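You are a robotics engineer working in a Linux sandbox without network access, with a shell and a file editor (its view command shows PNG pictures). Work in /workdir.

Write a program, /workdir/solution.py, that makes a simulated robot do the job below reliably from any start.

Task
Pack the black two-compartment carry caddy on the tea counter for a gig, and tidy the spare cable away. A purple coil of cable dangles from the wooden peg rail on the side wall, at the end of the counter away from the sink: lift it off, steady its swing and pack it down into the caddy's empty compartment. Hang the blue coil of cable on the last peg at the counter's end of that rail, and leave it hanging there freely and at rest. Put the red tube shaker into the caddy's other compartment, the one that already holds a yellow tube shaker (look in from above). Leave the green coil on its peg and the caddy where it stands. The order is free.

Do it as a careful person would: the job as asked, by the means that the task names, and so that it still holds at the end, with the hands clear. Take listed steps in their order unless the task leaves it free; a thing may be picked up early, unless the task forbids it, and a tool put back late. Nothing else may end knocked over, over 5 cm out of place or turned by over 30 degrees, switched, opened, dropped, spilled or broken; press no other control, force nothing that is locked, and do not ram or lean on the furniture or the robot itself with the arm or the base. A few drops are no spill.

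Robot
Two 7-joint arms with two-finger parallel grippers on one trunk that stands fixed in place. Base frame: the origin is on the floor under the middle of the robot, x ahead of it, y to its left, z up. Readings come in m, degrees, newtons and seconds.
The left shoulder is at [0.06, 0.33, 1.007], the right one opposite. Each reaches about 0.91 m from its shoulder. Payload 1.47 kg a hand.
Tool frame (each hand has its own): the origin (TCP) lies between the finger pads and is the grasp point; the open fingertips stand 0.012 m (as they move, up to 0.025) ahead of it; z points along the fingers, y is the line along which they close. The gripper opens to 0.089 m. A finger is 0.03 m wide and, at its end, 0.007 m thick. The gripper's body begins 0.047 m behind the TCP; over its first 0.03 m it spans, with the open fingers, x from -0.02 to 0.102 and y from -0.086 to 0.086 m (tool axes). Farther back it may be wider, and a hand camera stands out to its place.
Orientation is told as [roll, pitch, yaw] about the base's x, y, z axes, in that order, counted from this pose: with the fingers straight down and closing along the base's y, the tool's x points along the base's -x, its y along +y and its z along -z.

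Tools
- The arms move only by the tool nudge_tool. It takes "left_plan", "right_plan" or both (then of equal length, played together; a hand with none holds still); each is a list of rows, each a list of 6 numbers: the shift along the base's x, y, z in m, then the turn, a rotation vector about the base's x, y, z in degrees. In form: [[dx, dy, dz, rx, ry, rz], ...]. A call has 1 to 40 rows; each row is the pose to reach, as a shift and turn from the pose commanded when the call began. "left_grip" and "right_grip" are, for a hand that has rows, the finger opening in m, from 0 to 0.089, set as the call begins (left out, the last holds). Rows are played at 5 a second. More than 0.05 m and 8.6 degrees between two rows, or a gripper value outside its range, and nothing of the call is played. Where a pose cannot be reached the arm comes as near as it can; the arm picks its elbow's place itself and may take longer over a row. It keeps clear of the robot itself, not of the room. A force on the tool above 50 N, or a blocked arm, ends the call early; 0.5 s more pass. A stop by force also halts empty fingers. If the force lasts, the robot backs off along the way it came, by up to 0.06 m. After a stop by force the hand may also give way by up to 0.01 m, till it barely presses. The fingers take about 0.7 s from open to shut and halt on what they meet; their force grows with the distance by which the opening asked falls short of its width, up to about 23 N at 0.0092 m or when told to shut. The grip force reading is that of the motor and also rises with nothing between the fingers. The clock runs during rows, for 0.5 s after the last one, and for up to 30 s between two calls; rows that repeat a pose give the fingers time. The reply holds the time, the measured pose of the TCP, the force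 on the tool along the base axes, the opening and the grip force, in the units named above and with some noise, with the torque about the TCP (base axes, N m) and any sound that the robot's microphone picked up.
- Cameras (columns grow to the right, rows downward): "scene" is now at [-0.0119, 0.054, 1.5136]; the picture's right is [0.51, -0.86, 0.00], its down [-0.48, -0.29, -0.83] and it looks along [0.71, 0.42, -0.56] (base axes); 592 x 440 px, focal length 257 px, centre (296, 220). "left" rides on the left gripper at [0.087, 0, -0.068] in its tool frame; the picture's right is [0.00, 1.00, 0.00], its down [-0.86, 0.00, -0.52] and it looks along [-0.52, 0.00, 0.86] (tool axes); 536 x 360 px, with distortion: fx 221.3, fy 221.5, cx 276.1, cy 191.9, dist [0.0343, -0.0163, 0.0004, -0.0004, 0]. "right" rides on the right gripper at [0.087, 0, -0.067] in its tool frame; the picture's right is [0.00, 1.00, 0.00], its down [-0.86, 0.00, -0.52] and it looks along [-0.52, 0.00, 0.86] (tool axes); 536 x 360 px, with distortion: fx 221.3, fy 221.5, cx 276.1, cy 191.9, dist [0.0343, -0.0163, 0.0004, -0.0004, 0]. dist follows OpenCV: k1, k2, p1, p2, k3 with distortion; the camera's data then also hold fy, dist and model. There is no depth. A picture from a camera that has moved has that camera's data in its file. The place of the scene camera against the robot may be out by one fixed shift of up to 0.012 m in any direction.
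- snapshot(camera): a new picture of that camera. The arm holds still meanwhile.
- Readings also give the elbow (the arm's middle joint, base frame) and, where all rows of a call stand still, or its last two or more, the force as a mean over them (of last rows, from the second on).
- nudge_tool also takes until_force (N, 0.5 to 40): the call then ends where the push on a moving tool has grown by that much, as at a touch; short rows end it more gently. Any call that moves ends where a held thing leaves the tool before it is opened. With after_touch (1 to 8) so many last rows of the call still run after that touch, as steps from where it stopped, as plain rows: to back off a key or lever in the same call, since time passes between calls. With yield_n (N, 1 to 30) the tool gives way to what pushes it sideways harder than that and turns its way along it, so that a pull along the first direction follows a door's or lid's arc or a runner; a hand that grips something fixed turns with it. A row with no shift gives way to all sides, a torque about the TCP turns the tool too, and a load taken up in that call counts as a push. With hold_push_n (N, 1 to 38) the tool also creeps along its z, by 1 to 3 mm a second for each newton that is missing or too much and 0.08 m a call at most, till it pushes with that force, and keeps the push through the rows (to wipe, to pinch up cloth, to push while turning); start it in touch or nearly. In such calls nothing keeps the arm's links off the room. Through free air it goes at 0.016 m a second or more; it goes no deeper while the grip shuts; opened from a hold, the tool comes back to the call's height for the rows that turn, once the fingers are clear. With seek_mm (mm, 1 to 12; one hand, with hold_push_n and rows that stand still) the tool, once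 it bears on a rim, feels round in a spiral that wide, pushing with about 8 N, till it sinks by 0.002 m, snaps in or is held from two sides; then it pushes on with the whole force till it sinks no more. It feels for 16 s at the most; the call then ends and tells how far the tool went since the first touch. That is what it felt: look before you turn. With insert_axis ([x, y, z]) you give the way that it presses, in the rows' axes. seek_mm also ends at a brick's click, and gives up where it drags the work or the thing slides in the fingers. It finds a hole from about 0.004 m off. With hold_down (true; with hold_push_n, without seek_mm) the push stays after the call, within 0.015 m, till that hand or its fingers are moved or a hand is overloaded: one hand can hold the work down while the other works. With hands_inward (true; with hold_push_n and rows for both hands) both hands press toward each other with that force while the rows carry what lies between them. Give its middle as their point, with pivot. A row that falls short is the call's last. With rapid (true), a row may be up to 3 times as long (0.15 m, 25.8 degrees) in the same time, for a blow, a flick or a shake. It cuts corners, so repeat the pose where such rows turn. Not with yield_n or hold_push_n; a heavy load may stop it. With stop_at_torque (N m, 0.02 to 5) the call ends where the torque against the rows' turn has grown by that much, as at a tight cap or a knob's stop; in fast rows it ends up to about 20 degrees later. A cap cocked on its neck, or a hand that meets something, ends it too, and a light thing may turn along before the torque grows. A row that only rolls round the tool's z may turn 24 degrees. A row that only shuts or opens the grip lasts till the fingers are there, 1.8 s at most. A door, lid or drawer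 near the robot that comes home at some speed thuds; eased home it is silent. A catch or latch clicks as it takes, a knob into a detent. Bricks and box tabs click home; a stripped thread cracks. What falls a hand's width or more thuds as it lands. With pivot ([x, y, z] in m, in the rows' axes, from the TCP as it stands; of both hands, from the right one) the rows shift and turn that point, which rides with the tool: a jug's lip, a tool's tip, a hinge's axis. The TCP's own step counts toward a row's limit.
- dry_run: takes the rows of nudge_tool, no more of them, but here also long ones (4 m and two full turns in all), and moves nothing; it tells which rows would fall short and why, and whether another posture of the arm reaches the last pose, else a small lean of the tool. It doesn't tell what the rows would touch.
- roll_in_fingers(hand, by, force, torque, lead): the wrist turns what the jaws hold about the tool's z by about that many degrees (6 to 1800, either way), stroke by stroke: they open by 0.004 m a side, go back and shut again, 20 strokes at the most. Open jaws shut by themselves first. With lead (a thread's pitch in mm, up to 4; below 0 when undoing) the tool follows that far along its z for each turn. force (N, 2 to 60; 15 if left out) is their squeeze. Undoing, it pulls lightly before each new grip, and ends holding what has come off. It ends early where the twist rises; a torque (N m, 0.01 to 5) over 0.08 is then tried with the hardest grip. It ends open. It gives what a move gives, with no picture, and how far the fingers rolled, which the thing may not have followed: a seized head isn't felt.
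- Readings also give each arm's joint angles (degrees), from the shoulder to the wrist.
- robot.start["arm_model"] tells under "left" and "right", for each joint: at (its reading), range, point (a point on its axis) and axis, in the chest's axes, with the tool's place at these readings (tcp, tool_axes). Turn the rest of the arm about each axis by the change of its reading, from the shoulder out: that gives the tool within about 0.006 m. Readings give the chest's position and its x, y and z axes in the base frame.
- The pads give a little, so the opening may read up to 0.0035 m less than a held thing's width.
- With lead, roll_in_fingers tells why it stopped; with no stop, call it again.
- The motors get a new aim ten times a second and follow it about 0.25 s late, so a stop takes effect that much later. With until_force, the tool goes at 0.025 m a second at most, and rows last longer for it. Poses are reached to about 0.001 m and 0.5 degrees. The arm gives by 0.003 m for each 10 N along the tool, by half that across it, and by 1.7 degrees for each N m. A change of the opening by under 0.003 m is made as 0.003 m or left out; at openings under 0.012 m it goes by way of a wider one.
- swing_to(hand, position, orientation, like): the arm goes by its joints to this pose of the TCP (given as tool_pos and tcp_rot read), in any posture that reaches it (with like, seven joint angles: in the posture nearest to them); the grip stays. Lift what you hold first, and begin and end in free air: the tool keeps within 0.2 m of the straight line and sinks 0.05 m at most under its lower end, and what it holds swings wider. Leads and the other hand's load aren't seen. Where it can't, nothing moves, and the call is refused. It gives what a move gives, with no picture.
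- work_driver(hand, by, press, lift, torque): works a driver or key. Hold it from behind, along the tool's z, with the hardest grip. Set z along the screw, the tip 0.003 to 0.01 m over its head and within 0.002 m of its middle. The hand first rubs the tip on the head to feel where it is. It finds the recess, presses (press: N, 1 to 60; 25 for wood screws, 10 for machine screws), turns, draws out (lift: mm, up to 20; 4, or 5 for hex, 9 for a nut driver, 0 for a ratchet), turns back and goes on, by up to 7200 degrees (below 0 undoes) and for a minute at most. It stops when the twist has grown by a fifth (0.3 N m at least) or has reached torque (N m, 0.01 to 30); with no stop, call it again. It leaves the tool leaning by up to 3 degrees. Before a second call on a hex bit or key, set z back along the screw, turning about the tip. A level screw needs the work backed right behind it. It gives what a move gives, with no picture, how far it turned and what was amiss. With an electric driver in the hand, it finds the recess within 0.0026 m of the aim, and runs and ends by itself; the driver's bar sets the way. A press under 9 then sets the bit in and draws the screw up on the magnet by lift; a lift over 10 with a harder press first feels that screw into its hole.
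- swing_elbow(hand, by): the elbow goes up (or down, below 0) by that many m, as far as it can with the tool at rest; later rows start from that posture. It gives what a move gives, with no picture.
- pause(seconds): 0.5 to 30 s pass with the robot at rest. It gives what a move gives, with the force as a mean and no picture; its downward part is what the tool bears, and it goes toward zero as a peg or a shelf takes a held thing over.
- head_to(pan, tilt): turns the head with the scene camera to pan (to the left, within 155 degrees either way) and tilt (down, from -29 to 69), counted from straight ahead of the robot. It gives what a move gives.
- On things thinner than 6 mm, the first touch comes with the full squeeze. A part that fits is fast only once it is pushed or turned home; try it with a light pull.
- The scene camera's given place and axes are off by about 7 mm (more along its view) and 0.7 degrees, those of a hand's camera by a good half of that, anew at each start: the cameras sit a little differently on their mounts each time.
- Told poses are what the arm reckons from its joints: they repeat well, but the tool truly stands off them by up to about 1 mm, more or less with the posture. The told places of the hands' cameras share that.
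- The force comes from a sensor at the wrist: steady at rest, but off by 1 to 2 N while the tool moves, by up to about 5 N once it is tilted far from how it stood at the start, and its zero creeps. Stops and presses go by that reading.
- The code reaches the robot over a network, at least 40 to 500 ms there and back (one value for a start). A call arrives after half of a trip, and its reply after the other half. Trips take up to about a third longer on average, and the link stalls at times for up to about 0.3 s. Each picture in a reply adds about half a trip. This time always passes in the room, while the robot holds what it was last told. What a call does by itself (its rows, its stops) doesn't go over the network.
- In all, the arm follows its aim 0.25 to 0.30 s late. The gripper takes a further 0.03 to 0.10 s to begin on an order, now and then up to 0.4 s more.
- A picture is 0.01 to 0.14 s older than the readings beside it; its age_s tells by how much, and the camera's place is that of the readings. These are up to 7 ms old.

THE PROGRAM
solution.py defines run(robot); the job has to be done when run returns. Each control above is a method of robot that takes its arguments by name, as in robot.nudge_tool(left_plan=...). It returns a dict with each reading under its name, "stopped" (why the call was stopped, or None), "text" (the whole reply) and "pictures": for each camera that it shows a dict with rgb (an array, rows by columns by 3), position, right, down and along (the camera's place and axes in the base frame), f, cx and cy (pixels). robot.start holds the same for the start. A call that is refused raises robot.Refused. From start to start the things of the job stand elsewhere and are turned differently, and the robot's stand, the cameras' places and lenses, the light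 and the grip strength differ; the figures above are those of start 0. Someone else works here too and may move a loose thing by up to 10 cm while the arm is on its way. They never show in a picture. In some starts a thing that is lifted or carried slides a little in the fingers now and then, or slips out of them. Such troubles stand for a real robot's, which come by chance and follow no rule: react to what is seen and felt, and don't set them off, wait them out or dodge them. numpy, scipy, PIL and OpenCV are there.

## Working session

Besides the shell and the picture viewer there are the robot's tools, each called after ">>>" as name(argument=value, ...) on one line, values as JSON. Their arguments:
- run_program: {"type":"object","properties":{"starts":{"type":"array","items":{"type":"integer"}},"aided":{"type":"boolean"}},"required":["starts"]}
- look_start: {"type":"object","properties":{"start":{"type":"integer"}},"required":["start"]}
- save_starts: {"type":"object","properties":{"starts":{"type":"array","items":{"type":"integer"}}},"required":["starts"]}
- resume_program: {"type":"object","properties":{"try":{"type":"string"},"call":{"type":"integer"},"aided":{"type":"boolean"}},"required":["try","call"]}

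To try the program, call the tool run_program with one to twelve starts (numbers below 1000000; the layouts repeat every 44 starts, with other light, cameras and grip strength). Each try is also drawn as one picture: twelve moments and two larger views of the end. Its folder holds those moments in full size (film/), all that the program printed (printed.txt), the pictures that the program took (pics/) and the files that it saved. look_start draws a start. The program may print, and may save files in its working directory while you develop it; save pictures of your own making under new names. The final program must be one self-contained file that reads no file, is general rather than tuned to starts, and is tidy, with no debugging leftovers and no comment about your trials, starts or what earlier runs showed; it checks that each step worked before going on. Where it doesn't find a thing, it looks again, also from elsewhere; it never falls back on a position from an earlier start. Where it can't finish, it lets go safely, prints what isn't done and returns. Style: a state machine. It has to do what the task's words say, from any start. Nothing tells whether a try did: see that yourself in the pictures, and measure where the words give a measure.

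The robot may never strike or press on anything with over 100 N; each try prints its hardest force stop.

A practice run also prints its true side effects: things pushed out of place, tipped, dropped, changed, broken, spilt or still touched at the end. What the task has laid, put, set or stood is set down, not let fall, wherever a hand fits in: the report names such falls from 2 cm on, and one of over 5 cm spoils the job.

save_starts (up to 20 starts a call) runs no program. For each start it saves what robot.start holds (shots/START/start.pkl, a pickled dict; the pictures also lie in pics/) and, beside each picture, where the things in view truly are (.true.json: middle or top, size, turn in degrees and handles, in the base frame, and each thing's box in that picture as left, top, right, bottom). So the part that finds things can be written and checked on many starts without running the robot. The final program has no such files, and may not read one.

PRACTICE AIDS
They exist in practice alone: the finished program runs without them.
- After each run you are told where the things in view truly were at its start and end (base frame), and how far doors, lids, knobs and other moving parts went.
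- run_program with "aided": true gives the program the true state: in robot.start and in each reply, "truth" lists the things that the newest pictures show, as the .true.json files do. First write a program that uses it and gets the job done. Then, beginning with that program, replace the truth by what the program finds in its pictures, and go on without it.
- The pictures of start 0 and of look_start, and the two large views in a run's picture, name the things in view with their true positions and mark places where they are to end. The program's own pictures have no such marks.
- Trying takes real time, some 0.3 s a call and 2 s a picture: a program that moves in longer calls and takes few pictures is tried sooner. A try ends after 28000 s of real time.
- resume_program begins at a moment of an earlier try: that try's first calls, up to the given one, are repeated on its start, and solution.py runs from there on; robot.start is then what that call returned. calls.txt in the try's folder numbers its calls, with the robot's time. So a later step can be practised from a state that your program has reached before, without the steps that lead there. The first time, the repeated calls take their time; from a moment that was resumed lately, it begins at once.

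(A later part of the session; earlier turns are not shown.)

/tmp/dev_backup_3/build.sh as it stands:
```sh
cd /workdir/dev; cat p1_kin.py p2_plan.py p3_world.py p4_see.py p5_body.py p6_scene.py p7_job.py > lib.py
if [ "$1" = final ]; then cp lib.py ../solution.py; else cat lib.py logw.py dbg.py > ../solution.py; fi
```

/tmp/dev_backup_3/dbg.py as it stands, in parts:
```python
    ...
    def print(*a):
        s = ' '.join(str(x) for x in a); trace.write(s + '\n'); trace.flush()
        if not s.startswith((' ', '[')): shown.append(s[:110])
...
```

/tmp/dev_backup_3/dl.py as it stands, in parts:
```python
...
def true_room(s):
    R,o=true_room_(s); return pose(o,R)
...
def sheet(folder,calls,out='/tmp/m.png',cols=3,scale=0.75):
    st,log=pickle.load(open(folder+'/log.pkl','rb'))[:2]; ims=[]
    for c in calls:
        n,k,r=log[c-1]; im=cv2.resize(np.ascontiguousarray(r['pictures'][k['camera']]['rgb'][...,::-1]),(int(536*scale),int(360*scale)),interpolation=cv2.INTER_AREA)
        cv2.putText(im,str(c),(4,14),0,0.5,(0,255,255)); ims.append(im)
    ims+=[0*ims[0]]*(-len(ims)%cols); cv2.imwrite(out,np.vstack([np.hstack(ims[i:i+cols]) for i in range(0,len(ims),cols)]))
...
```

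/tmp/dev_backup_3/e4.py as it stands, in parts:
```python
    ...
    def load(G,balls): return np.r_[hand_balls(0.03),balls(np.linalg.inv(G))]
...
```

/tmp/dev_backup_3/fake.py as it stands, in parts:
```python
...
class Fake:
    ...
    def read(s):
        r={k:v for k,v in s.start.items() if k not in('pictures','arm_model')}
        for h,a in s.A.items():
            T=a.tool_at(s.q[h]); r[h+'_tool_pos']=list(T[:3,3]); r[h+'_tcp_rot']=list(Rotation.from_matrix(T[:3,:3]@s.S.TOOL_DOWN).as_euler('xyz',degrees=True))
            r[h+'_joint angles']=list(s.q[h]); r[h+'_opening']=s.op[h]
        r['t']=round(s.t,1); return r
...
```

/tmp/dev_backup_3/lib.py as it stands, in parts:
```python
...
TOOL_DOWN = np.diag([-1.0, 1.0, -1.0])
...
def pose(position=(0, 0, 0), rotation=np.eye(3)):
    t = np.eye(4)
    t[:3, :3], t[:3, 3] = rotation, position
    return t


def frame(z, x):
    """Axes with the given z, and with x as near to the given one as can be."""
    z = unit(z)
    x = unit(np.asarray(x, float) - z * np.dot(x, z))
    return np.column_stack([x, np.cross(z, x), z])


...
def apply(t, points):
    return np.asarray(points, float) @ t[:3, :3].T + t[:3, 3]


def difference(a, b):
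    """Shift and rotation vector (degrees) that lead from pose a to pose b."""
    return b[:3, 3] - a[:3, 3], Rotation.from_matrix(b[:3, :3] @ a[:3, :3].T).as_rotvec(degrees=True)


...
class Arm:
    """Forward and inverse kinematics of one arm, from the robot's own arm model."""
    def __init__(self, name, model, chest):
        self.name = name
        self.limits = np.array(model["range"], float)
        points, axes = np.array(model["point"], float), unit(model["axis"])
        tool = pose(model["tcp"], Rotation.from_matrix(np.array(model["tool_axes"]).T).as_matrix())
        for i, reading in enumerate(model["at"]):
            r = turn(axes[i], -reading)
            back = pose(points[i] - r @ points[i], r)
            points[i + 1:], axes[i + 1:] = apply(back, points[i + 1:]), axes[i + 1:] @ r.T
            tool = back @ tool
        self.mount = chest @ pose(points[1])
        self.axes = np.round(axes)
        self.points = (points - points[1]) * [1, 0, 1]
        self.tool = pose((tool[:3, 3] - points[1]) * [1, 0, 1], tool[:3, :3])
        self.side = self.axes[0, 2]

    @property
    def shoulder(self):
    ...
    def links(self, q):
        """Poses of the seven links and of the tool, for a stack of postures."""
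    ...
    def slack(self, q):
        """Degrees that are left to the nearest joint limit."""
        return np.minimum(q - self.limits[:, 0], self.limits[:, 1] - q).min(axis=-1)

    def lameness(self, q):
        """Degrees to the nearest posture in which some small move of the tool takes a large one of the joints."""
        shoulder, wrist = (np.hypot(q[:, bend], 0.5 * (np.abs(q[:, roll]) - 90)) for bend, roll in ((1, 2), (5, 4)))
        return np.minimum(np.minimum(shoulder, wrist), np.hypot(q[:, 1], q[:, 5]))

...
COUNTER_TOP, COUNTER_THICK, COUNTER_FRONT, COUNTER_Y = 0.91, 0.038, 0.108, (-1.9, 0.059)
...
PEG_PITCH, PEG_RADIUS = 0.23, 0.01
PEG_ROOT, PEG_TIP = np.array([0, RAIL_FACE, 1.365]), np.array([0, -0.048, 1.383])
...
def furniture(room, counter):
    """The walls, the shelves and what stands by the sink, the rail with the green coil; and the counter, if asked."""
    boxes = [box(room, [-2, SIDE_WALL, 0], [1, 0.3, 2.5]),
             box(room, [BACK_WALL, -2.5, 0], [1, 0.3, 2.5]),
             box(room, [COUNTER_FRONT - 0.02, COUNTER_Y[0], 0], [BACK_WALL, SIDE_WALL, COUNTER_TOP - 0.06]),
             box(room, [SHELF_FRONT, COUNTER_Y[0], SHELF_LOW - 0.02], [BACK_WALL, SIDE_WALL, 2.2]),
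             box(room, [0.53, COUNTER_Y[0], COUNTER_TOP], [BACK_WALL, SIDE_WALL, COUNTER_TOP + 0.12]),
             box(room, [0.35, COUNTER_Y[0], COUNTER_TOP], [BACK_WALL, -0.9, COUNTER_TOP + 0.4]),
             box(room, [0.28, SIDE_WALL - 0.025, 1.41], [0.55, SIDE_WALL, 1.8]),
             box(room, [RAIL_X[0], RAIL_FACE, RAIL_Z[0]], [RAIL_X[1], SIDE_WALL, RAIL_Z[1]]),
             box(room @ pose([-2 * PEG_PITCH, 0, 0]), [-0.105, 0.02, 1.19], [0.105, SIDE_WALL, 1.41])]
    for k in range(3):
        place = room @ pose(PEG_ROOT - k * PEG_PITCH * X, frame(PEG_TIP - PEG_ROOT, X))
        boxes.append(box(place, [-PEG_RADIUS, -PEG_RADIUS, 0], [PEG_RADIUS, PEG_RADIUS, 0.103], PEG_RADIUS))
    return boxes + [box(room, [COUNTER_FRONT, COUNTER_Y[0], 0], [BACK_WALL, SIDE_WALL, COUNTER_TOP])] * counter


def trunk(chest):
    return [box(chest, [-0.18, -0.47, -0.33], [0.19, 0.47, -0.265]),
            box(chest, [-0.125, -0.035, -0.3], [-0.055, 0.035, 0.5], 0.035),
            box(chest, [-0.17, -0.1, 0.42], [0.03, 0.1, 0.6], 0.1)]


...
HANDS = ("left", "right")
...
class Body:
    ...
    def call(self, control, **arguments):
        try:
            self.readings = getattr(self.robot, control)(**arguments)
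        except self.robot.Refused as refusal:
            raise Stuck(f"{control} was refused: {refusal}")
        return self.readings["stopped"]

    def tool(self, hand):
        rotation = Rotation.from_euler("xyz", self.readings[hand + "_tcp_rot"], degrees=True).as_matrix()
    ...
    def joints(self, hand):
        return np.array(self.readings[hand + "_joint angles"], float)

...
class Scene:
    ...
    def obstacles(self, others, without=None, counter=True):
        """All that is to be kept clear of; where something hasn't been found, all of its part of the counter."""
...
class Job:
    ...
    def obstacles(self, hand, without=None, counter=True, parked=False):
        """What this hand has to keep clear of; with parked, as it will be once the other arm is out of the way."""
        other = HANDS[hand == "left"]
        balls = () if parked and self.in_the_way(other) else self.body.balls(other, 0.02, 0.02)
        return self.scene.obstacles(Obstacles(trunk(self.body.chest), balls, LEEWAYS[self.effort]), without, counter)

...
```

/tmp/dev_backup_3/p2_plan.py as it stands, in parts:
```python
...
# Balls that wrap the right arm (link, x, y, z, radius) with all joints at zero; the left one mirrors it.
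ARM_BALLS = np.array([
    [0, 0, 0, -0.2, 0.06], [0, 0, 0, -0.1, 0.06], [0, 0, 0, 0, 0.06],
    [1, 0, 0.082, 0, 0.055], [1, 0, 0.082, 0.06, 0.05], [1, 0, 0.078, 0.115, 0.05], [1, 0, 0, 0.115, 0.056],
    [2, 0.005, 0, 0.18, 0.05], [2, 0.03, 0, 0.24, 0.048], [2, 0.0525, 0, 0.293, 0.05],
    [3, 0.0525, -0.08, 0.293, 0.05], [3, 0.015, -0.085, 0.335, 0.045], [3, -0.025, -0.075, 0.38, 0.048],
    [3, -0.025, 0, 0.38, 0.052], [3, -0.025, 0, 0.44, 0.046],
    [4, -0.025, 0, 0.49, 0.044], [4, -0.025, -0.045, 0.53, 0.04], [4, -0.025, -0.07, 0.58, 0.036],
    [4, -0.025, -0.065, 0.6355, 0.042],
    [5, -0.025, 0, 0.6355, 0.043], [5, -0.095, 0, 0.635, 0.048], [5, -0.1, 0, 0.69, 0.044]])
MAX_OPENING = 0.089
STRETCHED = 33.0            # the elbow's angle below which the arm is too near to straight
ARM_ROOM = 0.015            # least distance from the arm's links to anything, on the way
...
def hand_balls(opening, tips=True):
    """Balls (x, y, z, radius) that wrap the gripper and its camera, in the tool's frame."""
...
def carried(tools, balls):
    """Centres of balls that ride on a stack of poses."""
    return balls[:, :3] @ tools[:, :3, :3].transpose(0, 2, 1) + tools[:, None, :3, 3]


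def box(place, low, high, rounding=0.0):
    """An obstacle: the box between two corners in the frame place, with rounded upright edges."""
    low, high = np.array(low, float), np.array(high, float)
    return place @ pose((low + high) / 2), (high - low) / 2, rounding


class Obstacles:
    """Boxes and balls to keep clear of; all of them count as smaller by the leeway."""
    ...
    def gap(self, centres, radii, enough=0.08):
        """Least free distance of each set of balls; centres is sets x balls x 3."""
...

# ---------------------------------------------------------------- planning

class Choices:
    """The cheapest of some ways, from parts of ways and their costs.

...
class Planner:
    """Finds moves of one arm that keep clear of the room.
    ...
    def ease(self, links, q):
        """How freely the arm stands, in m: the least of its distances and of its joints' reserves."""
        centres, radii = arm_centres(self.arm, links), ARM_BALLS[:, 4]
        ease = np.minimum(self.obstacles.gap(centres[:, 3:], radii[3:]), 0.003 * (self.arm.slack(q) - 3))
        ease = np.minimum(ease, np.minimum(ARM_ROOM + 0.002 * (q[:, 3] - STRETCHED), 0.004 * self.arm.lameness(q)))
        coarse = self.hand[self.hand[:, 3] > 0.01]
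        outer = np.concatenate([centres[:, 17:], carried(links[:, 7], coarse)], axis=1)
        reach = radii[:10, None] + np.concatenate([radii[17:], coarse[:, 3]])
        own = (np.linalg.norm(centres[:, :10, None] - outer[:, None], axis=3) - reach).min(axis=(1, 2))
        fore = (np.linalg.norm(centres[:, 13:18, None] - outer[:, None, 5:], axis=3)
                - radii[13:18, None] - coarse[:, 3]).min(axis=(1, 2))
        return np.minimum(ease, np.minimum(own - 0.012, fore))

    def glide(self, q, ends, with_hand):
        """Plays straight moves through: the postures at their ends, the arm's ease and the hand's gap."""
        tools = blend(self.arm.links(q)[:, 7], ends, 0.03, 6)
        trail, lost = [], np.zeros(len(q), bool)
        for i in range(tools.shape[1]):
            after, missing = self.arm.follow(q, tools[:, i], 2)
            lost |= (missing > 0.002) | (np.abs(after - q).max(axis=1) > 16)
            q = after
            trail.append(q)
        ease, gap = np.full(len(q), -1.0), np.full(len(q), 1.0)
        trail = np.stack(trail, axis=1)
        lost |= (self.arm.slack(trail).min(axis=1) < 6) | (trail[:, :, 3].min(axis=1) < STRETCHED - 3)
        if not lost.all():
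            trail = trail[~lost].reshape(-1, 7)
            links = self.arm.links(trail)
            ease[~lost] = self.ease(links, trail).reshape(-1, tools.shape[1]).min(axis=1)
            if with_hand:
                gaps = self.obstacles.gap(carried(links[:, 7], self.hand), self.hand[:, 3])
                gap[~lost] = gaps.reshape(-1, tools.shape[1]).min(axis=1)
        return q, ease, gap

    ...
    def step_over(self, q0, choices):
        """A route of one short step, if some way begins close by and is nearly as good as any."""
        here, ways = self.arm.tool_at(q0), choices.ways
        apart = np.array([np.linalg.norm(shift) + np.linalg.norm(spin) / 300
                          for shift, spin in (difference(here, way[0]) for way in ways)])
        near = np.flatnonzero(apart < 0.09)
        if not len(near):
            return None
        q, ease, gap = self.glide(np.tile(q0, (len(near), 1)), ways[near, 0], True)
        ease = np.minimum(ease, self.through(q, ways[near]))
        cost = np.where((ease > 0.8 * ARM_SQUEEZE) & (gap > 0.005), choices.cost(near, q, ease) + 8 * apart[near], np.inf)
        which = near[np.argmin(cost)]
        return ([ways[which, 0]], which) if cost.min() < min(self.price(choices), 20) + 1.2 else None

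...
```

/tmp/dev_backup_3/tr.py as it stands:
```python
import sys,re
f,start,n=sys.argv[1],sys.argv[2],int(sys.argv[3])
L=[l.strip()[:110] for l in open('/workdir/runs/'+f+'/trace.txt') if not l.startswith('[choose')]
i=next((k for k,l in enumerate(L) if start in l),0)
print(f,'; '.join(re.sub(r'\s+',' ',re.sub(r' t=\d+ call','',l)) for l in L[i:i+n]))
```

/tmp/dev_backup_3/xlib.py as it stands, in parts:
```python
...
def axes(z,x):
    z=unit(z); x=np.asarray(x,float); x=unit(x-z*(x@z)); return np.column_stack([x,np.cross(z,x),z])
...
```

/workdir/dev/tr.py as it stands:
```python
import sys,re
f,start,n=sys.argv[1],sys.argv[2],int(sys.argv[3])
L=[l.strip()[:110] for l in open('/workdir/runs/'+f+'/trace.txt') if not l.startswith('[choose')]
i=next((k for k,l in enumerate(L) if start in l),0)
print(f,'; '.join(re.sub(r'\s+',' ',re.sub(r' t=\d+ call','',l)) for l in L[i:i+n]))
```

View /tmp/m.png

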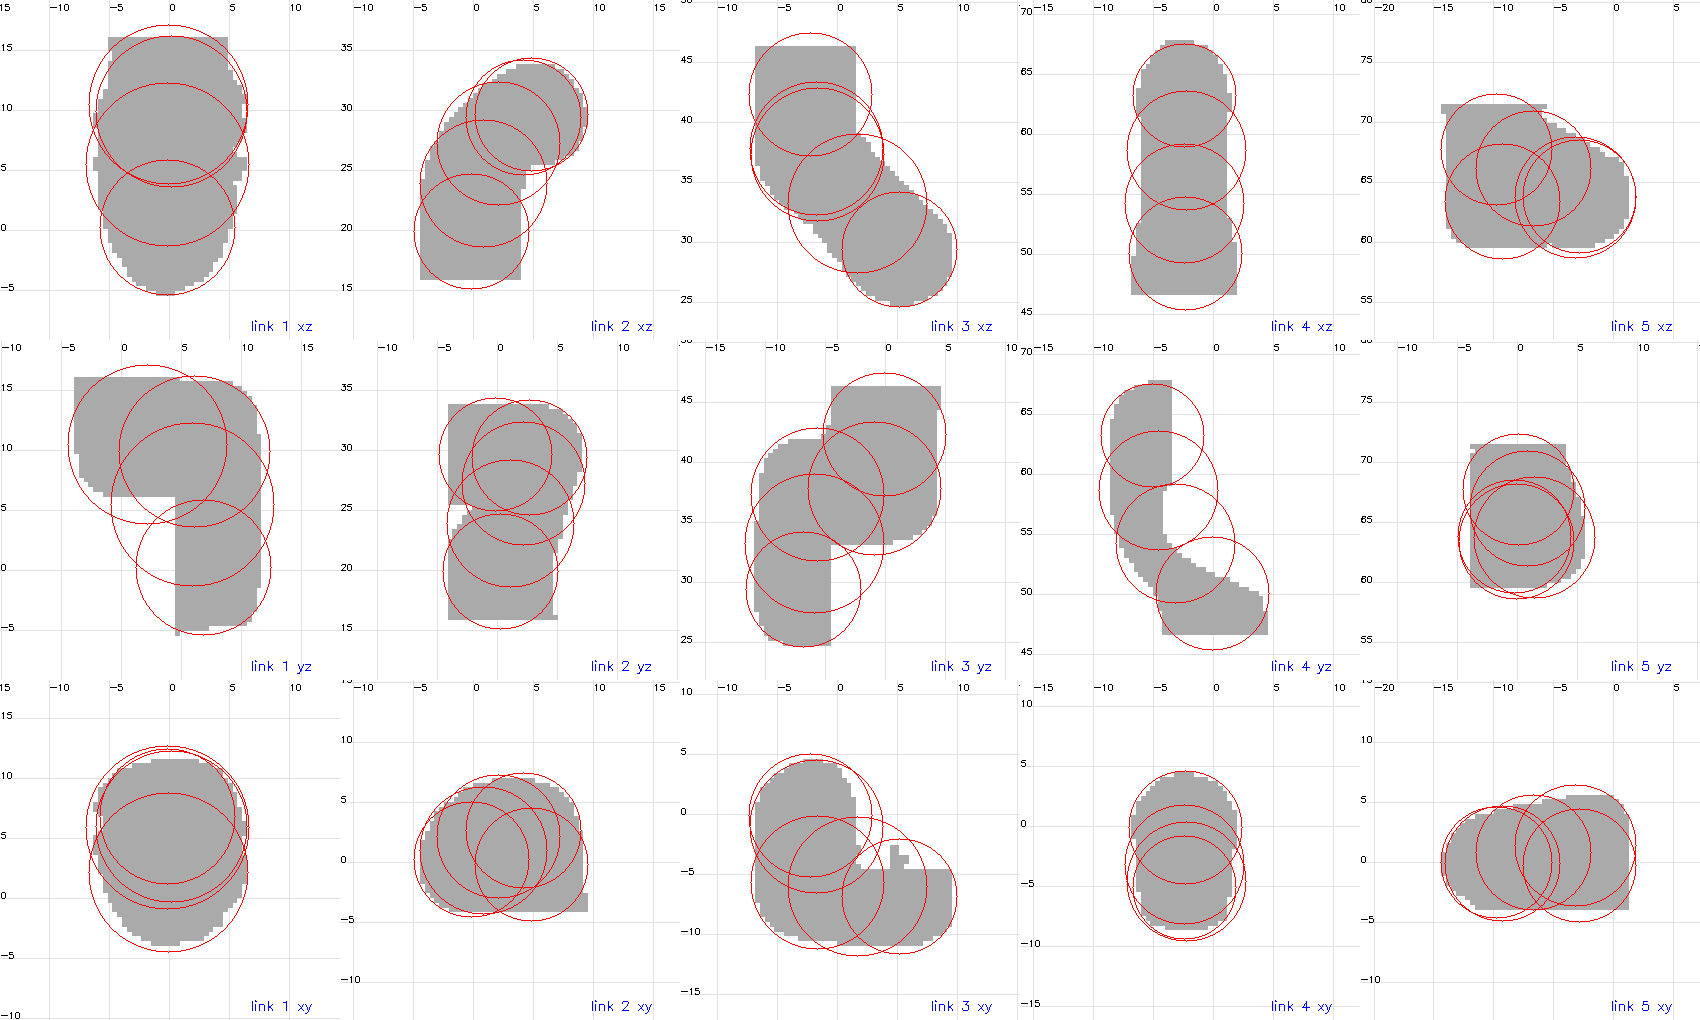

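```bash
cd /workdir/dev && cp lib.py /tmp/oldlib.py && python - <<'E'
import re
s=open('p2_plan.py').read()
a=s.index('ARM_BALLS = np.array(['); b=s.index('MAX_OPENING = 0.089')
s=s[:a]+'''ARM_BALLS = np.array([
    [0, 0, 0, -0.2, 0.06], [0, 0, 0, -0.1, 0.06], [0, 0, 0, 0, 0.06],
    [1, 0, 0.068, 0, 0.058], [1, 0, 0.063, 0.055, 0.061], [1, 0, 0.064, 0.104, 0.059], [1, 0, 0.004, 0.112, 0.057],
    [2, 0, 0, 0.18, 0.05], [2, 0.006, 0.009, 0.232, 0.053], [2, 0.02, 0.021, 0.272, 0.052], [2, 0.045, 0.022, 0.294, 0.051],
    [3, 0.05, -0.018, 0.293, 0.048], [3, 0.051, -0.069, 0.294, 0.051], [3, 0.016, -0.062, 0.332, 0.058],
    [3, -0.018, -0.057, 0.373, 0.057], [3, -0.026, -0.008, 0.368, 0.055], [3, -0.024, 0, 0.432, 0.052],
    [4, -0.025, 0, 0.494, 0.048], [4, -0.025, -0.036, 0.543, 0.047], [4, -0.025, -0.052, 0.588, 0.044],
    [4, -0.025, -0.052, 0.634, 0.045],
    [5, -0.03, 0.016, 0.636, 0.051], [5, -0.093, 0, 0.634, 0.049], [5, -0.067, 0.008, 0.661, 0.048], [5, -0.099, 0, 0.686, 0.046]])
MOVING, UPPER_ARM, FOREARM, WRIST = slice(3, None), slice(11), slice(15, 19), slice(19, None)
'''+s[b:]
old=s[s.index("        ease = np.minimum(self.obstacles.gap(centres[:, 3:]"):s.index("    def glide(")]
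new='''        ease = np.minimum(self.obstacles.gap(centres[:, MOVING], radii[MOVING]), 0.003 * (self.arm.slack(q) - 3))
        ease = np.minimum(ease, np.minimum(ARM_ROOM + 0.002 * (q[:, 3] - STRETCHED), 0.004 * self.arm.lameness(q)))
        for bump in self.arm.bumps:
            ease = np.minimum(ease, 0.001 * np.linalg.norm((q - bump)[:, :5], axis=1))
        coarse = self.hand[self.hand[:, 3] > 0.01]
        upper, fore, wrist = ((centres[:, part], radii[part]) for part in (UPPER_ARM, FOREARM, WRIST))
        hand = carried(links[:, 7], coarse), coarse[:, 3]
        return np.min([ease, apart(upper, wrist) - 0.008, apart(upper, hand) - 0.008, apart(fore, hand)], axis=0)

'''
s=s.replace(old,new)
s=s.replace('''

# ---------------------------------------------------------------- planning
''','''

def apart(some, others):
    """Least free distance between two groups of balls, each given as sets of centres and as radii."""
    least = np.full(len(some[0]), np.inf)
    for centres, radius in zip(some[0].transpose(1, 0, 2), some[1]):
        least = np.minimum(least, (np.linalg.norm(others[0] - centres[:, None], axis=2) - others[1]).min(axis=1) - radius)
    return least


# ---------------------------------------------------------------- planning
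''')
s=s.replace('''        apart = np.array([np.linalg.norm(shift) + np.linalg.norm(spin) / 300
                          for shift, spin in (difference(here, way[0]) for way in ways)])
        near = np.flatnonzero(apart < 0.09)''','''        far = np.array([np.linalg.norm(shift) + np.linalg.norm(spin) / 300
                        for shift, spin in (difference(here, way[0]) for way in ways)])
        near = np.flatnonzero(far < 0.09)''').replace("8 * apart[near]","8 * far[near]")
open('p2_plan.py','w').write(s)
s=open('p1_kin.py').read()
s=s.replace("        self.side = self.axes[0, 2]\n","        self.side = self.axes[0, 2]\n        self.bumps = []             # postures in which the arm was blocked\n")
open('p1_kin.py','w').write(s)
s=open('p5_body.py').read()
s=s.replace('''        return self.readings["stopped"]

''','''        stopped = self.readings["stopped"]
        for hand in HANDS:
            if "blocked" in (stopped or "") and hand in stopped:
                self.arms[hand].bumps.append(self.joints(hand))
        return stopped

''')
open('p5_body.py','w').write(s)
s=open('p3_world.py').read()
old=s[s.index("    for k in range(3):\n        place = room @ pose(PEG_ROOT"):s.index("    return boxes + [box(room, [COUNTER_FRONT, COUNTER_Y[0], 0]")]
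s=s.replace(old,'''    for k, margin in enumerate((0, 0.006, 0.006)):
        place, radius = room @ pose(PEG_ROOT - k * PEG_PITCH * X, frame(PEG_TIP - PEG_ROOT, X)), PEG_RADIUS + margin
        boxes.append(box(place, [-radius, -radius, 0], [radius, radius, np.linalg.norm(PEG_TIP - PEG_ROOT) + margin], radius))
''')
open('p3_world.py','w').write(s)
E
grep -n "apart" p*.py | cut -c1-140; sh build.sh; cat > k13.py <<'E'
from dl import *
import glob,sys
sys.path.insert(0,'/tmp'); import oldlib as O
rows=[]
for f in sorted(glob.glob('../runs/01[3-7]*/log.pkl')):
    s=int(f.split('start')[1].split('/')[0])%44
    st,log=pickle.load(open(f,'rb'))[:2]; R=true_room(s); chest=pose(st['chest position'],np.array(st['chest axes']).T)
    for h in ('left','right'):
        a=Arm(h,st['arm_model'][h],chest); rs=[(i+1,r) for i,(n,k,r) in enumerate(log) if 'left_tool_pos' in r and n!='snapshot']
        Q=np.array([r[h+'_joint angles'] for _,r in rs]); L=a.links(Q); hb=hand_balls(0.05)
        e=[m.Planner(a,m.Obstacles(m.furniture(R,True)*w+m.trunk(chest)),hb).ease(L,Q) for w in (0,1) for m in (O,lib)]
        rows+=[(f.split('/')[2],c,h,*x) for (c,r),x in zip(rs,np.array(e).T)]
E=np.array([r[3:] for r in rows]); print(np.percentile(E,[0,0.1,1,3,10],axis=0))
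for i in np.argsort(E[:,1])[:6]: print(rows[i][:3],E[i])
seen=set()
for i in np.argsort(E[:,3])[:80]:
    if rows[i][0] not in seen: seen.add(rows[i][0]); print(rows[i][:3],E[i])
E
python k13.py
```

```text
p2_plan.py:114:def apart(some, others):
p2_plan.py:178:        return np.min([ease, apart(upper, wrist) - 0.008, apart(upper, hand) - 0.008, apart(fore, hand)], axis=0)
p4_see.py:117:        apart = distance > balls[:, 3] + 0.015
p4_see.py:118:        cosines = np.sqrt(1 - (balls[apart, 3] / distance[apart]) ** 2)
p4_see.py:119:        hit = (rays.astype(np.float32) @ unit(towards[apart]).T.astype(np.float32) > cosines).any(axis=2)
p4_see.py:178:def peaks(trials, values, count, apart):
p4_see.py:179:    """Which are the best trials that differ from each other by more than apart in some parameter."""
p4_see.py:182:        if len(chosen) < count and all((np.abs(trials[i] - trials[k]) > apart).any() for k in chosen):
p6_scene.py:173:        apart = np.linalg.norm(places[:, :2, 3] - self.yellow[:2, 3], axis=1)
p6_scene.py:175:                 + tightness(apart - 0.05, 0.02, 0.1))
[[ 0.009  0.009 -0.018 -0.008]
 [ 0.012  0.012 -0.018 -0.008]
 [ 0.031  0.026 -0.018 -0.008]
 [ 0.041  0.036 -0.017 -0.007]
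 [ 0.055  0.053 -0.004 -0.001]]
('016_start4', 143, 'right') [0.009 0.009 0.009 0.009]
('016_start4', 144, 'right') [0.009 0.009 0.009 0.009]
('014_start48', 55, 'right') [0.01 0.01 0.01 0.01]
('014_start48', 56, 'right') [0.01 0.01 0.01 0.01]
('014_start57', 89, 'right') [0.011 0.011 0.011 0.011]
('014_start57', 90, 'right') [0.011 0.011 0.011 0.011]
('017_start22', 105, 'left') [ 0.058  0.058 -0.018 -0.008]
('016_start22', 85, 'left') [ 0.058  0.058 -0.018 -0.008]
```

```bash
cd /workdir && python dev/tr.py 017_start93 'plan purple' 150; echo;  python dev/tr.py 017_start27 'plan purple' 100
```

```text
017_start93 plan purple left 2.92 0; [approach 12]; approach [ 9. 19. 9.]; approach [-0. 0. -0.]; [take 20]; there 0.5 0.52; width 0.027; [steady 26]; in hand [-2. -1. 3.] [ 2. -0. 2.]; caddy [-2. 2. 0.] 0.0 0.91 0.83; [carry 29]; carry (purple): the left arm has no free way there; [recover 31]; [steady 31]; in hand [-0. -1. 2.] [1. 1. 1.]; [carry 34]; carry (purple): the left arm has no free way there; [recover 36]; [steady 36]; in hand [ 1. -1. -1.] [ 0. 2. -0.]; [carry 39]; in hand [ 1. -1. -0.] [ 0. 2. -0.]; [lower 42]; lower True 0.0063 0 [ 3.8 4.1 -5.6]; [release 44]; release (purple): stopped in row 3 (left hand): the force on the tool changed by as much as was asked; the com; [recover 46]; [plan 49]; plan purple left 2.92 0; [approach 49]; approach [-4. 12. 1.]; approach [ 0. -0. 0.]; [take 56]; there 0.51 0.52; width 0.0262; [steady 62]; in hand [-1. -1. 2.] [ 1. -0. 1.]; caddy [-2. 2. 0.] 0.0 0.91 0.84; [carry 65]; carry (purple): the left arm has no free way there; [recover 67]; [steady 67]; in hand [-1. -1. 2.] [ 1. -0. 1.]; [carry 70]; carry (purple): the left arm has no free way there; [recover 72]; [steady 72]; in hand [-1. -1. 1.] [ 1. -1. 1.]; [carry 75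]; in hand [-2. -1. 2.] [ 1. -0. 1.]; [lower 78]; lower True 0.0076 0 [ 4.2 4.2 -3.5]; [release 80]; release (purple): stopped in row 3 (left hand): the force on the tool changed by as much as was asked; the com; [recover 82]; [plan 85]; plan purple left 2.92 0; [approach 85]; approach [ 7. 12. -2.]; approach [ 0. -1. 2.]; [take 92]; there 0.3 0.52; width 0.0285; [steady 98]; in hand [-1. -0. 1.] [ 1. -2. 1.]; caddy [1. 0. 0.] -0.0 0.85 1.0; [carry 101]; in hand [-2. 0. 3.] [ 2. -1. 1.]; [lower 111]; lower False -0.0006 0.012 [ 2. -1.7 -0.1]; [release 113]; rest [0. 0. 0.] True; [plan 117]; plan blue left 0.0 0; [approach 117]; approach [-5. -1. 0.]; approach [-0. -0. 0.]; [take 126]; take (blue): stopped in row 6 (left hand): the force on the tool changed by as much as was asked; the commande; [recover 130]; [plan 133]; plan blue left 0.0 0; [approach 133]; approach [-0. -0. 0.]; [take 136]; there 0.62 0.65; width 0.0255; [approach 143]; approach [-1. -6. 0.]; approach [-0. -0. 0.]; [take 148]; take (blue): stopped in row 4 (left hand): the force on the tool changed by as much as was asked; the commande; [recover 152]; [plan 155]; plan purple None inf 0; detour 3.12 inf None right; plan purple None inf 1; detour 2.78 inf None right; plan purple None inf 2; detour 2.55 inf None left; no arm reaches the purple thing with a grasp that is of use; [search 155]; search (purple): the left arm has no free way there; [recover 163]; [search 166]; search (purple): the left arm has no free way there; [recover 173]; [search 176]; [plan 188]; plan blue left 0.0 0; [approach 188]; approach [ 0. -1. 0.]; [take 192]; there 0.59 0.65; width 0.0281; [approach 199]; approach [ 3. -1. 0.]; [take 202]; there 0.62 0.65; width 0.0228; [steady 209]; in hand [-1. 0. 2.] [-1. -4. -0.]; [carry 211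]; in hand [ 0. 1. -1.] [ 1. -3. 0.]; [lower 215]; lower True 0.0109 0 [ 2.3 4.3 -2.1]; lower True 0.0108 0 [ 2.2 4.3 -1.3]; [release 218]; rest [ 5. 8. -6.] True; rest [-0. 0. 0.] True; [plan 224]; plan red left 1.61 0; [approach 224]; approach (red): the left arm has no free way there; [recover 227]; [plan 230]; plan red left 1.61 0; [approach 230]; approach (red): the left arm has no free way there; [recover 233]; [plan 236]; plan red left 1.61 0; [approach 236]; approach (red): the left arm has no free way there; [recover 239]; [plan 242]; plan red left 1.61 0; [approach 242]; approach [-6. -4. 0.]; approach [ 1. -1. 0.]

017_start27 plan purple left 0.25 0; [approach 12]; approach [-6. 6. -2.]; approach [-0. -0. -0.]; [take 20]; there 0.53 0.53; width 0.029; take (purple): stopped in row 5 (left hand): the force on the tool changed by as much as was asked; the comman; [recover 25]; [steady 25]; in hand [ 1. -1. 0.] [-1. -1. -1.]; caddy [-0. 1. 0.] -0.0 0.85 0.97; [carry 29]; in hand [-0. -1. 3.] [ 1. -1. 0.]; [lower 33]; lower True -0.0036 0.0 [ 0.2 -0.4 -0.3]; [release 35]; rest [0. 0. 0.] True; [plan 39]; plan blue left 0.0 0; [approach 39]; approach [-4. 4. 0.]; approach [-0. -0. 0.]; [take 46]; there 0.47 0.67; width 0.0269; [approach 53]; approach [-5. -0. 0.]; approach [-0. -0. 0.]; [take 58]; there 0.52 0.67; width 0.0259; [approach 65]; approach [-6. 6. 0.]; approach [-0. -0. 0.]; [take 71]; there 0.43 0.66; width 0.0276; [approach 78]; approach [-6. -0. 0.]; approach [-0. -0. 0.]; [take 83]; there 0.44 0.66; width 0.0259; [steady 90]; in hand [0. 1. 0.] [-1. -0. -0.]; [carry 92]; in hand [2. 0. 0.] [-2. -1. -0.]; [lower 96]; lower True -0.0076 0 [-0.8 0.9 -0.8]; [release 98]; rest [-4. 10. 4.] True; rest [-0. -0. 0.] True; [plan 104]; plan red left 4.73 0;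 detour 1.88 0.12 left left; [approach 104]; approach [ 1. -1. 0.]; [take 108]; there 0.86 0.98; width 0.0476; [steady 115]; in hand [0. 0. 0.] [-0. 0. 0.]; caddy [ 1. -0. 0.] -0.0 0.71 0.93; [carry 118]; in hand [ 0. -0. 1.] [-0. 0. -0.]; [lower 121]; lower True 0.0001 0 [ 0. -0.6 1.5]; [release 123]; rest [-1. -1. -0.] False; [plan 127]; plan red left 1.88 0; [approach 127]; approach [-2. -0. 0.]; [take 131]; there 0.29 0.88; width 0.0473; [steady 138]; in hand [1. 0. 2.] [ 0. 2. -0.]; caddy [1. 1. 0.] 0.0 0.72 0.98; [carry 141]; in hand [ 5. -0. -0.] [ 0. 3. -0.]; [lower 144]; lower True 0.0009 -0.0 [ 0. -0.3 0.5]; [release 147]; rest [0. 0. 0.] True; [inspect 153]; [finish 159]; done
```

View /workdir/runs/017_start93/film.png

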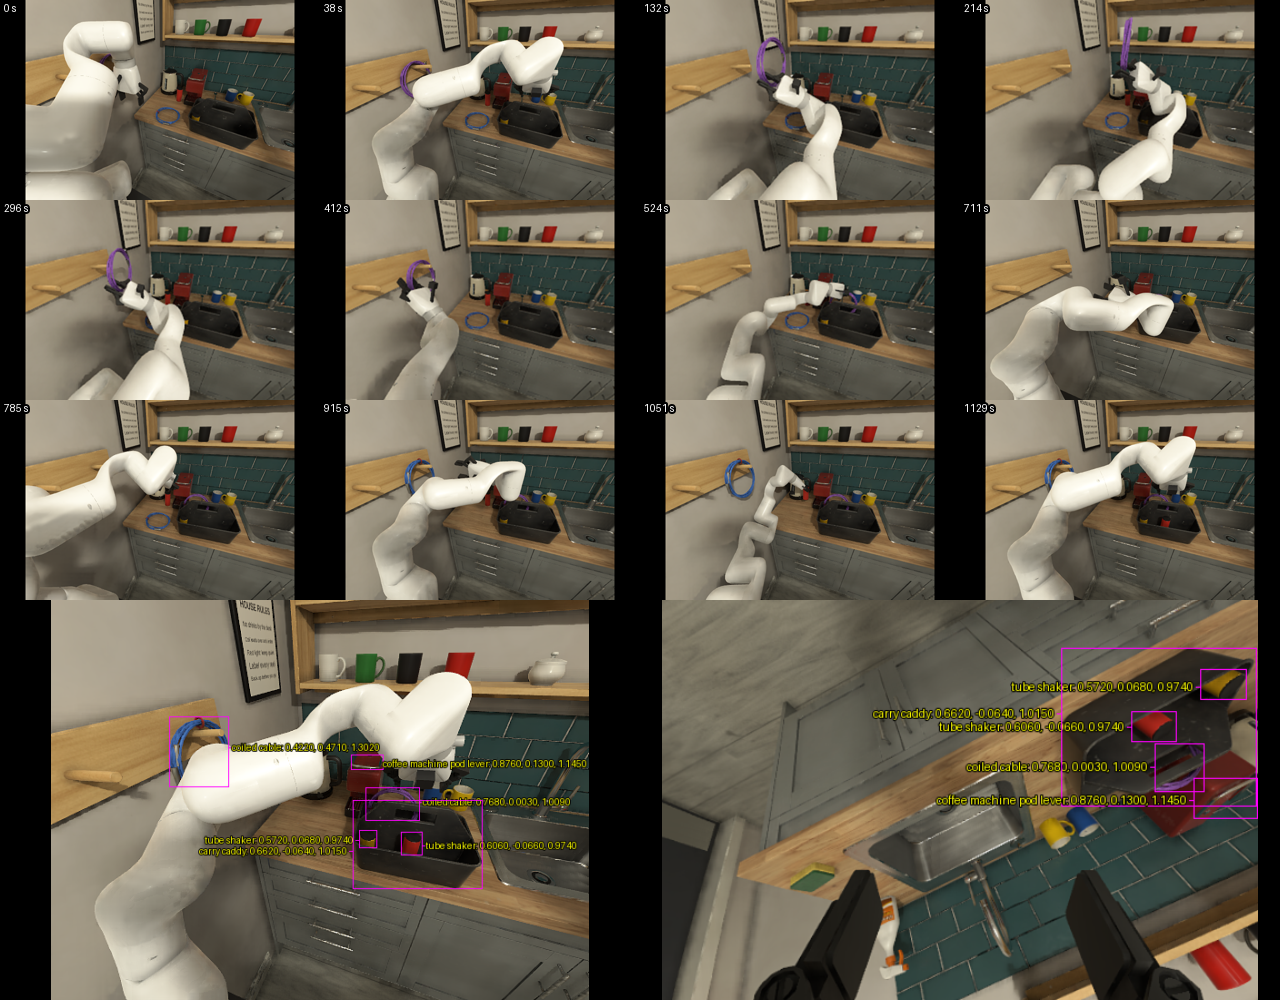

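```bash
cd /workdir/dev && cat > r17.py <<'E'
import sys
from dl import *
f='../runs/'+sys.argv[1]; s=int(f.split('start')[1])%44; R=true_room(s); Ri=np.linalg.inv(R)
st,log,states=pickle.load(open(f+'/log.pkl','rb')); last={}
for i,(n,k,r) in enumerate(log):
    for t in r.get('truth',[]):
        if t['name'] in ('carry caddy',)+tuple(sys.argv[2:]) and 'centre' in t:
            key=t['name']; c=apply(Ri,t['centre']); v=np.r_[c,t['yaw']/300,t.get('tilt',0)/300]
            if not any(np.abs(v-o).max()<0.003 for o in last.get(key,[])): 
                last.setdefault(key,[]).append(v); print(i+1,[x[0]+':'+str(x[2]) for x in states if x[1]<=i][-1],key,c,t['yaw'],t.get('tilt'))
E
python r17.py 017_start27; python r17.py 017_start93 'coiled cable'
```

```text
3 survey:None carry caddy [ 0.22  -0.401  1.015] 82.0 0
1 survey:None coiled cable [0.    0.041 1.297] 0.0 89
1 survey:None coiled cable [ 0.2   -0.19   0.921] 180.0 0
4 survey:None carry caddy [ 0.225 -0.532  1.015] -94.0 0
17 approach:purple coiled cable [-0.46   0.041  1.297] 0.0 89
23 take:purple coiled cable [-0.005  0.04   1.297] 1.0 87
25 take:purple coiled cable [-0.011  0.031  1.328] 2.0 88
26 take:purple coiled cable [-0.006 -0.109  1.353] 2.0 88
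30 carry:purple coiled cable [-0.015 -0.182  1.397] -2.0 90
31 carry:purple coiled cable [ 0.025 -0.227  1.454] -2.0 96
35 carry:purple coiled cable [ 0.043 -0.265  1.514] 11.0 91
36 carry:purple coiled cable [ 0.01  -0.305  1.452] 11.0 96
40 carry:purple coiled cable [-0.017 -0.202  1.433] 11.0 97
41 carry:purple coiled cable [-0.012 -0.108  1.354] 2.0 94
43 lower:purple coiled cable [-0.013  0.012  1.329] 2.0 94
44 lower:purple coiled cable [-0.013  0.011  1.305] 2.0 94
45 release:purple coiled cable [-0.002  0.005  1.303] 6.0 89
46 release:purple coiled cable [0.    0.003 1.303] 9.0 87
47 recover:purple coiled cable [0.    0.003 1.303] 8.0 87
50 approach:purple coiled cable [0.    0.006 1.303] 7.0 89
59 take:purple coiled cable [-0.007  0.005  1.304] 8.0 88
61 take:purple coiled cable [-0.007 -0.007  1.333] 8.0 88
62 take:purple coiled cable [-0.006 -0.111  1.358] 8.0 88
66 carry:purple coiled cable [ 0.002 -0.192  1.37 ] 6.0 88
67 carry:purple coiled cable [ 0.04  -0.239  1.412] 11.0 89
71 carry:purple coiled cable [ 0.03  -0.306  1.379] 15.0 89
72 carry:purple coiled cable [ 0.094 -0.327  1.423] 15.0 88
76 carry:purple coiled cable [ 0.073 -0.212  1.409] -12.0 68
77 carry:purple coiled cable [-0.01  -0.113  1.353] 7.0 93
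79 lower:purple coiled cable [-0.012  0.008  1.327] 7.0 93
80 lower:purple coiled cable [-0.011  0.007  1.304] 7.0 93
81 release:purple coiled cable [-0.005  0.005  1.303] 3.0 91
82 release:purple coiled cable [-0.006  0.004  1.303] 6.0 90
86 approach:purple coiled cable [-0.003  0.004  1.303] 6.0 90
88 approach:purple coiled cable [ 0.001 -0.004  1.303] 18.0 84
89 approach:purple coiled cable [0.    0.004 1.303] 17.0 90
91 approach:purple coiled cable [0.003 0.008 1.303] 15.0 93
93 take:purple coiled cable [0.001 0.007 1.303] 1.0 91
95 take:purple coiled cable [-0.002  0.01   1.306] 3.0 93
97 take:purple coiled cable [-0.002 -0.002  1.338] 3.0 93
98 take:purple coiled cable [ 0.    -0.118  1.362] 4.0 94
102 carry:purple coiled cable [-0.059 -0.171  1.375] 3.0 93
103 carry:purple coiled cable [-0.037 -0.248  1.378] 3.0 93
104 carry:purple coiled cable [-0.037 -0.248  1.379] 3.0 94
105 carry:purple coiled cable [ 0.01  -0.254  1.282] -37.0 73
106 carry:purple coiled cable [ 0.078 -0.394  1.268] -139.0 80
107 carry:purple coiled cable [ 0.163 -0.367  1.189] 179.0 53
109 carry:purple coiled cable [ 0.233 -0.45   1.311] -156.0 74
110 carry:purple coiled cable [ 0.321 -0.496  1.173] -176.0 64
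112 lower:purple coiled cable [ 0.321 -0.494  1.052] -177.0 64
113 lower:purple coiled cable [ 0.321 -0.493  1.022] -177.0 64
114 release:purple coiled cable [ 0.337 -0.494  1.009] -171.0 78
115 release:purple coiled cable [ 0.303 -0.449  1.046] -104.0 91
115 release:purple carry caddy [ 0.227 -0.529  1.015] -94.0 0
116 release:purple coiled cable [ 0.303 -0.449  1.046] -103.0 91
118 approach:blue coiled cable [ 0.302 -0.444  1.04 ] -100.0 91
118 approach:blue carry caddy [ 0.229 -0.524  1.015] -93.0 0
119 approach:blue coiled cable [ 0.313 -0.376  1.085] -91.0 91
119 approach:blue carry caddy [ 0.24  -0.482  1.015] -85.0 0
120 approach:blue coiled cable [ 0.342 -0.405  1.009] -180.0 79
120 approach:blue carry caddy [ 0.242 -0.479  1.015] -84.0 0
127 take:blue coiled cable [ 0.343 -0.406  1.009] 180.0 79
129 take:blue coiled cable [ 0.344 -0.423  1.009] 173.0 79
129 take:blue carry caddy [ 0.241 -0.493  1.015] -86.0 0
140 take:blue coiled cable [ 0.199 -0.197  0.922] -176.0 0
151 take:blue coiled cable [ 0.348 -0.452  1.009] 170.0 79
151 take:blue carry caddy [ 0.242 -0.519  1.015] -88.0 0
196 take:blue coiled cable [ 0.202 -0.198  0.922] -177.0 0
206 take:blue coiled cable [ 0.199 -0.207  0.922] -170.0 0
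208 take:blue coiled cable [ 0.198 -0.208  0.933] -170.0 0
209 take:blue coiled cable [ 0.199 -0.208  0.991] -170.0 0
212 carry:blue coiled cable [ 0.204 -0.199  1.055] 104.0 11
213 carry:blue coiled cable [ 0.127 -0.143  1.242] 169.0 87
214 carry:blue coiled cable [-0.01  -0.103  1.347] -179.0 90
216 lower:blue coiled cable [-0.012  0.017  1.322] -180.0 90
217 lower:blue coiled cable [-0.012  0.017  1.303] -180.0 90
219 release:blue coiled cable [0.    0.016 1.302] -179.0 89
220 release:blue coiled cable [0.002 0.016 1.302] -178.0 89
```

```bash
cd /workdir/dev && cat > r18.py <<'E'
import sys
from dl import *
f='../runs/'+sys.argv[1]; c0,c1=int(sys.argv[2]),int(sys.argv[3]); s=int(f.split('start')[1])%44
st,log,states=pickle.load(open(f+'/log.pkl','rb')); S=[x for x in states if x[1]<=c0][-1]; h=S[3]; C=np.linalg.inv(S[5]['caddy']) if len(sys.argv)<5 else np.linalg.inv(true_room(s)); pics=[]
for i in range(c0,c1+1):
    n,k,r=log[i-1]
    if n=='snapshot': pics.append(i); continue
    T=C@pose(r[h+'_tool_pos'],Rotation.from_euler('xyz',r[h+'_tcp_rot'],degrees=True).as_matrix()@TOOL_DOWN)
    print(i,n[:6],'p',T[:3,3],'z',np.round(T[:3,2],2),'y',np.round(T[:3,1],2),'F',r[h+'_ft_force'],'o',r[h+'_opening'],(r['stopped'] or '')[:30])
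if pics: sheet(f,pics,scale=1,cols=min(3,len(pics)))
E
python r18.py 017_start93 109 119; ls ../runs/017_start93/film
```

```text
109 nudge_ p [-0.031 -0.089  0.477] z [-0.84  0.49 -0.22] y [ 0.3   0.09 -0.95] F [2.5, -1.3, 0.6] o 0.0285 
110 nudge_ p [-0.135 -0.043  0.332] z [-0.62  0.71 -0.33] y [ 0.47  0.01 -0.88] F [2.0, -1.7, -0.1] o 0.0285 
112 nudge_ p [-0.136 -0.045  0.212] z [-0.62  0.7  -0.34] y [ 0.47 -0.   -0.88] F [1.9, -1.6, -0.1] o 0.0285 
113 nudge_ p [-0.135 -0.045  0.181] z [-0.62  0.7  -0.34] y [ 0.47 -0.   -0.88] F [2.0, -1.7, -0.1] o 0.0285 
114 nudge_ p [-0.135 -0.045  0.182] z [-0.62  0.7  -0.34] y [ 0.47 -0.   -0.88] F [0.8, -2.6, 1.6] o 0.0448 
115 nudge_ p [-0.086 -0.101  0.218] z [-0.62  0.71 -0.34] y [ 0.48  0.   -0.88] F [1.8, -3.0, -0.1] o 0.0452 
116 pause p [-0.086 -0.101  0.218] z [-0.62  0.71 -0.34] y [ 0.48  0.   -0.88] F [1.7, -3.0, 0.1] o 0.0452 
118 nudge_ p [-0.086 -0.102  0.218] z [-0.62  0.71 -0.34] y [ 0.48  0.   -0.88] F [1.8, -2.5, -0.4] o 0.0524 
119 nudge_ p [-0.1   -0.196  0.234] z [-0.58  0.06 -0.82] y [ 0.81  0.18 -0.56] F [1.0, -1.5, 0.8] o 0.0521 
00_0s.png
01_38s.png
02_132s.png
03_214s.png
04_296s.png
05_412s.png
06_524s.png
07_711s.png
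08_785s.png
09_915s.png
10_1051s.png
11_1129s.png
```

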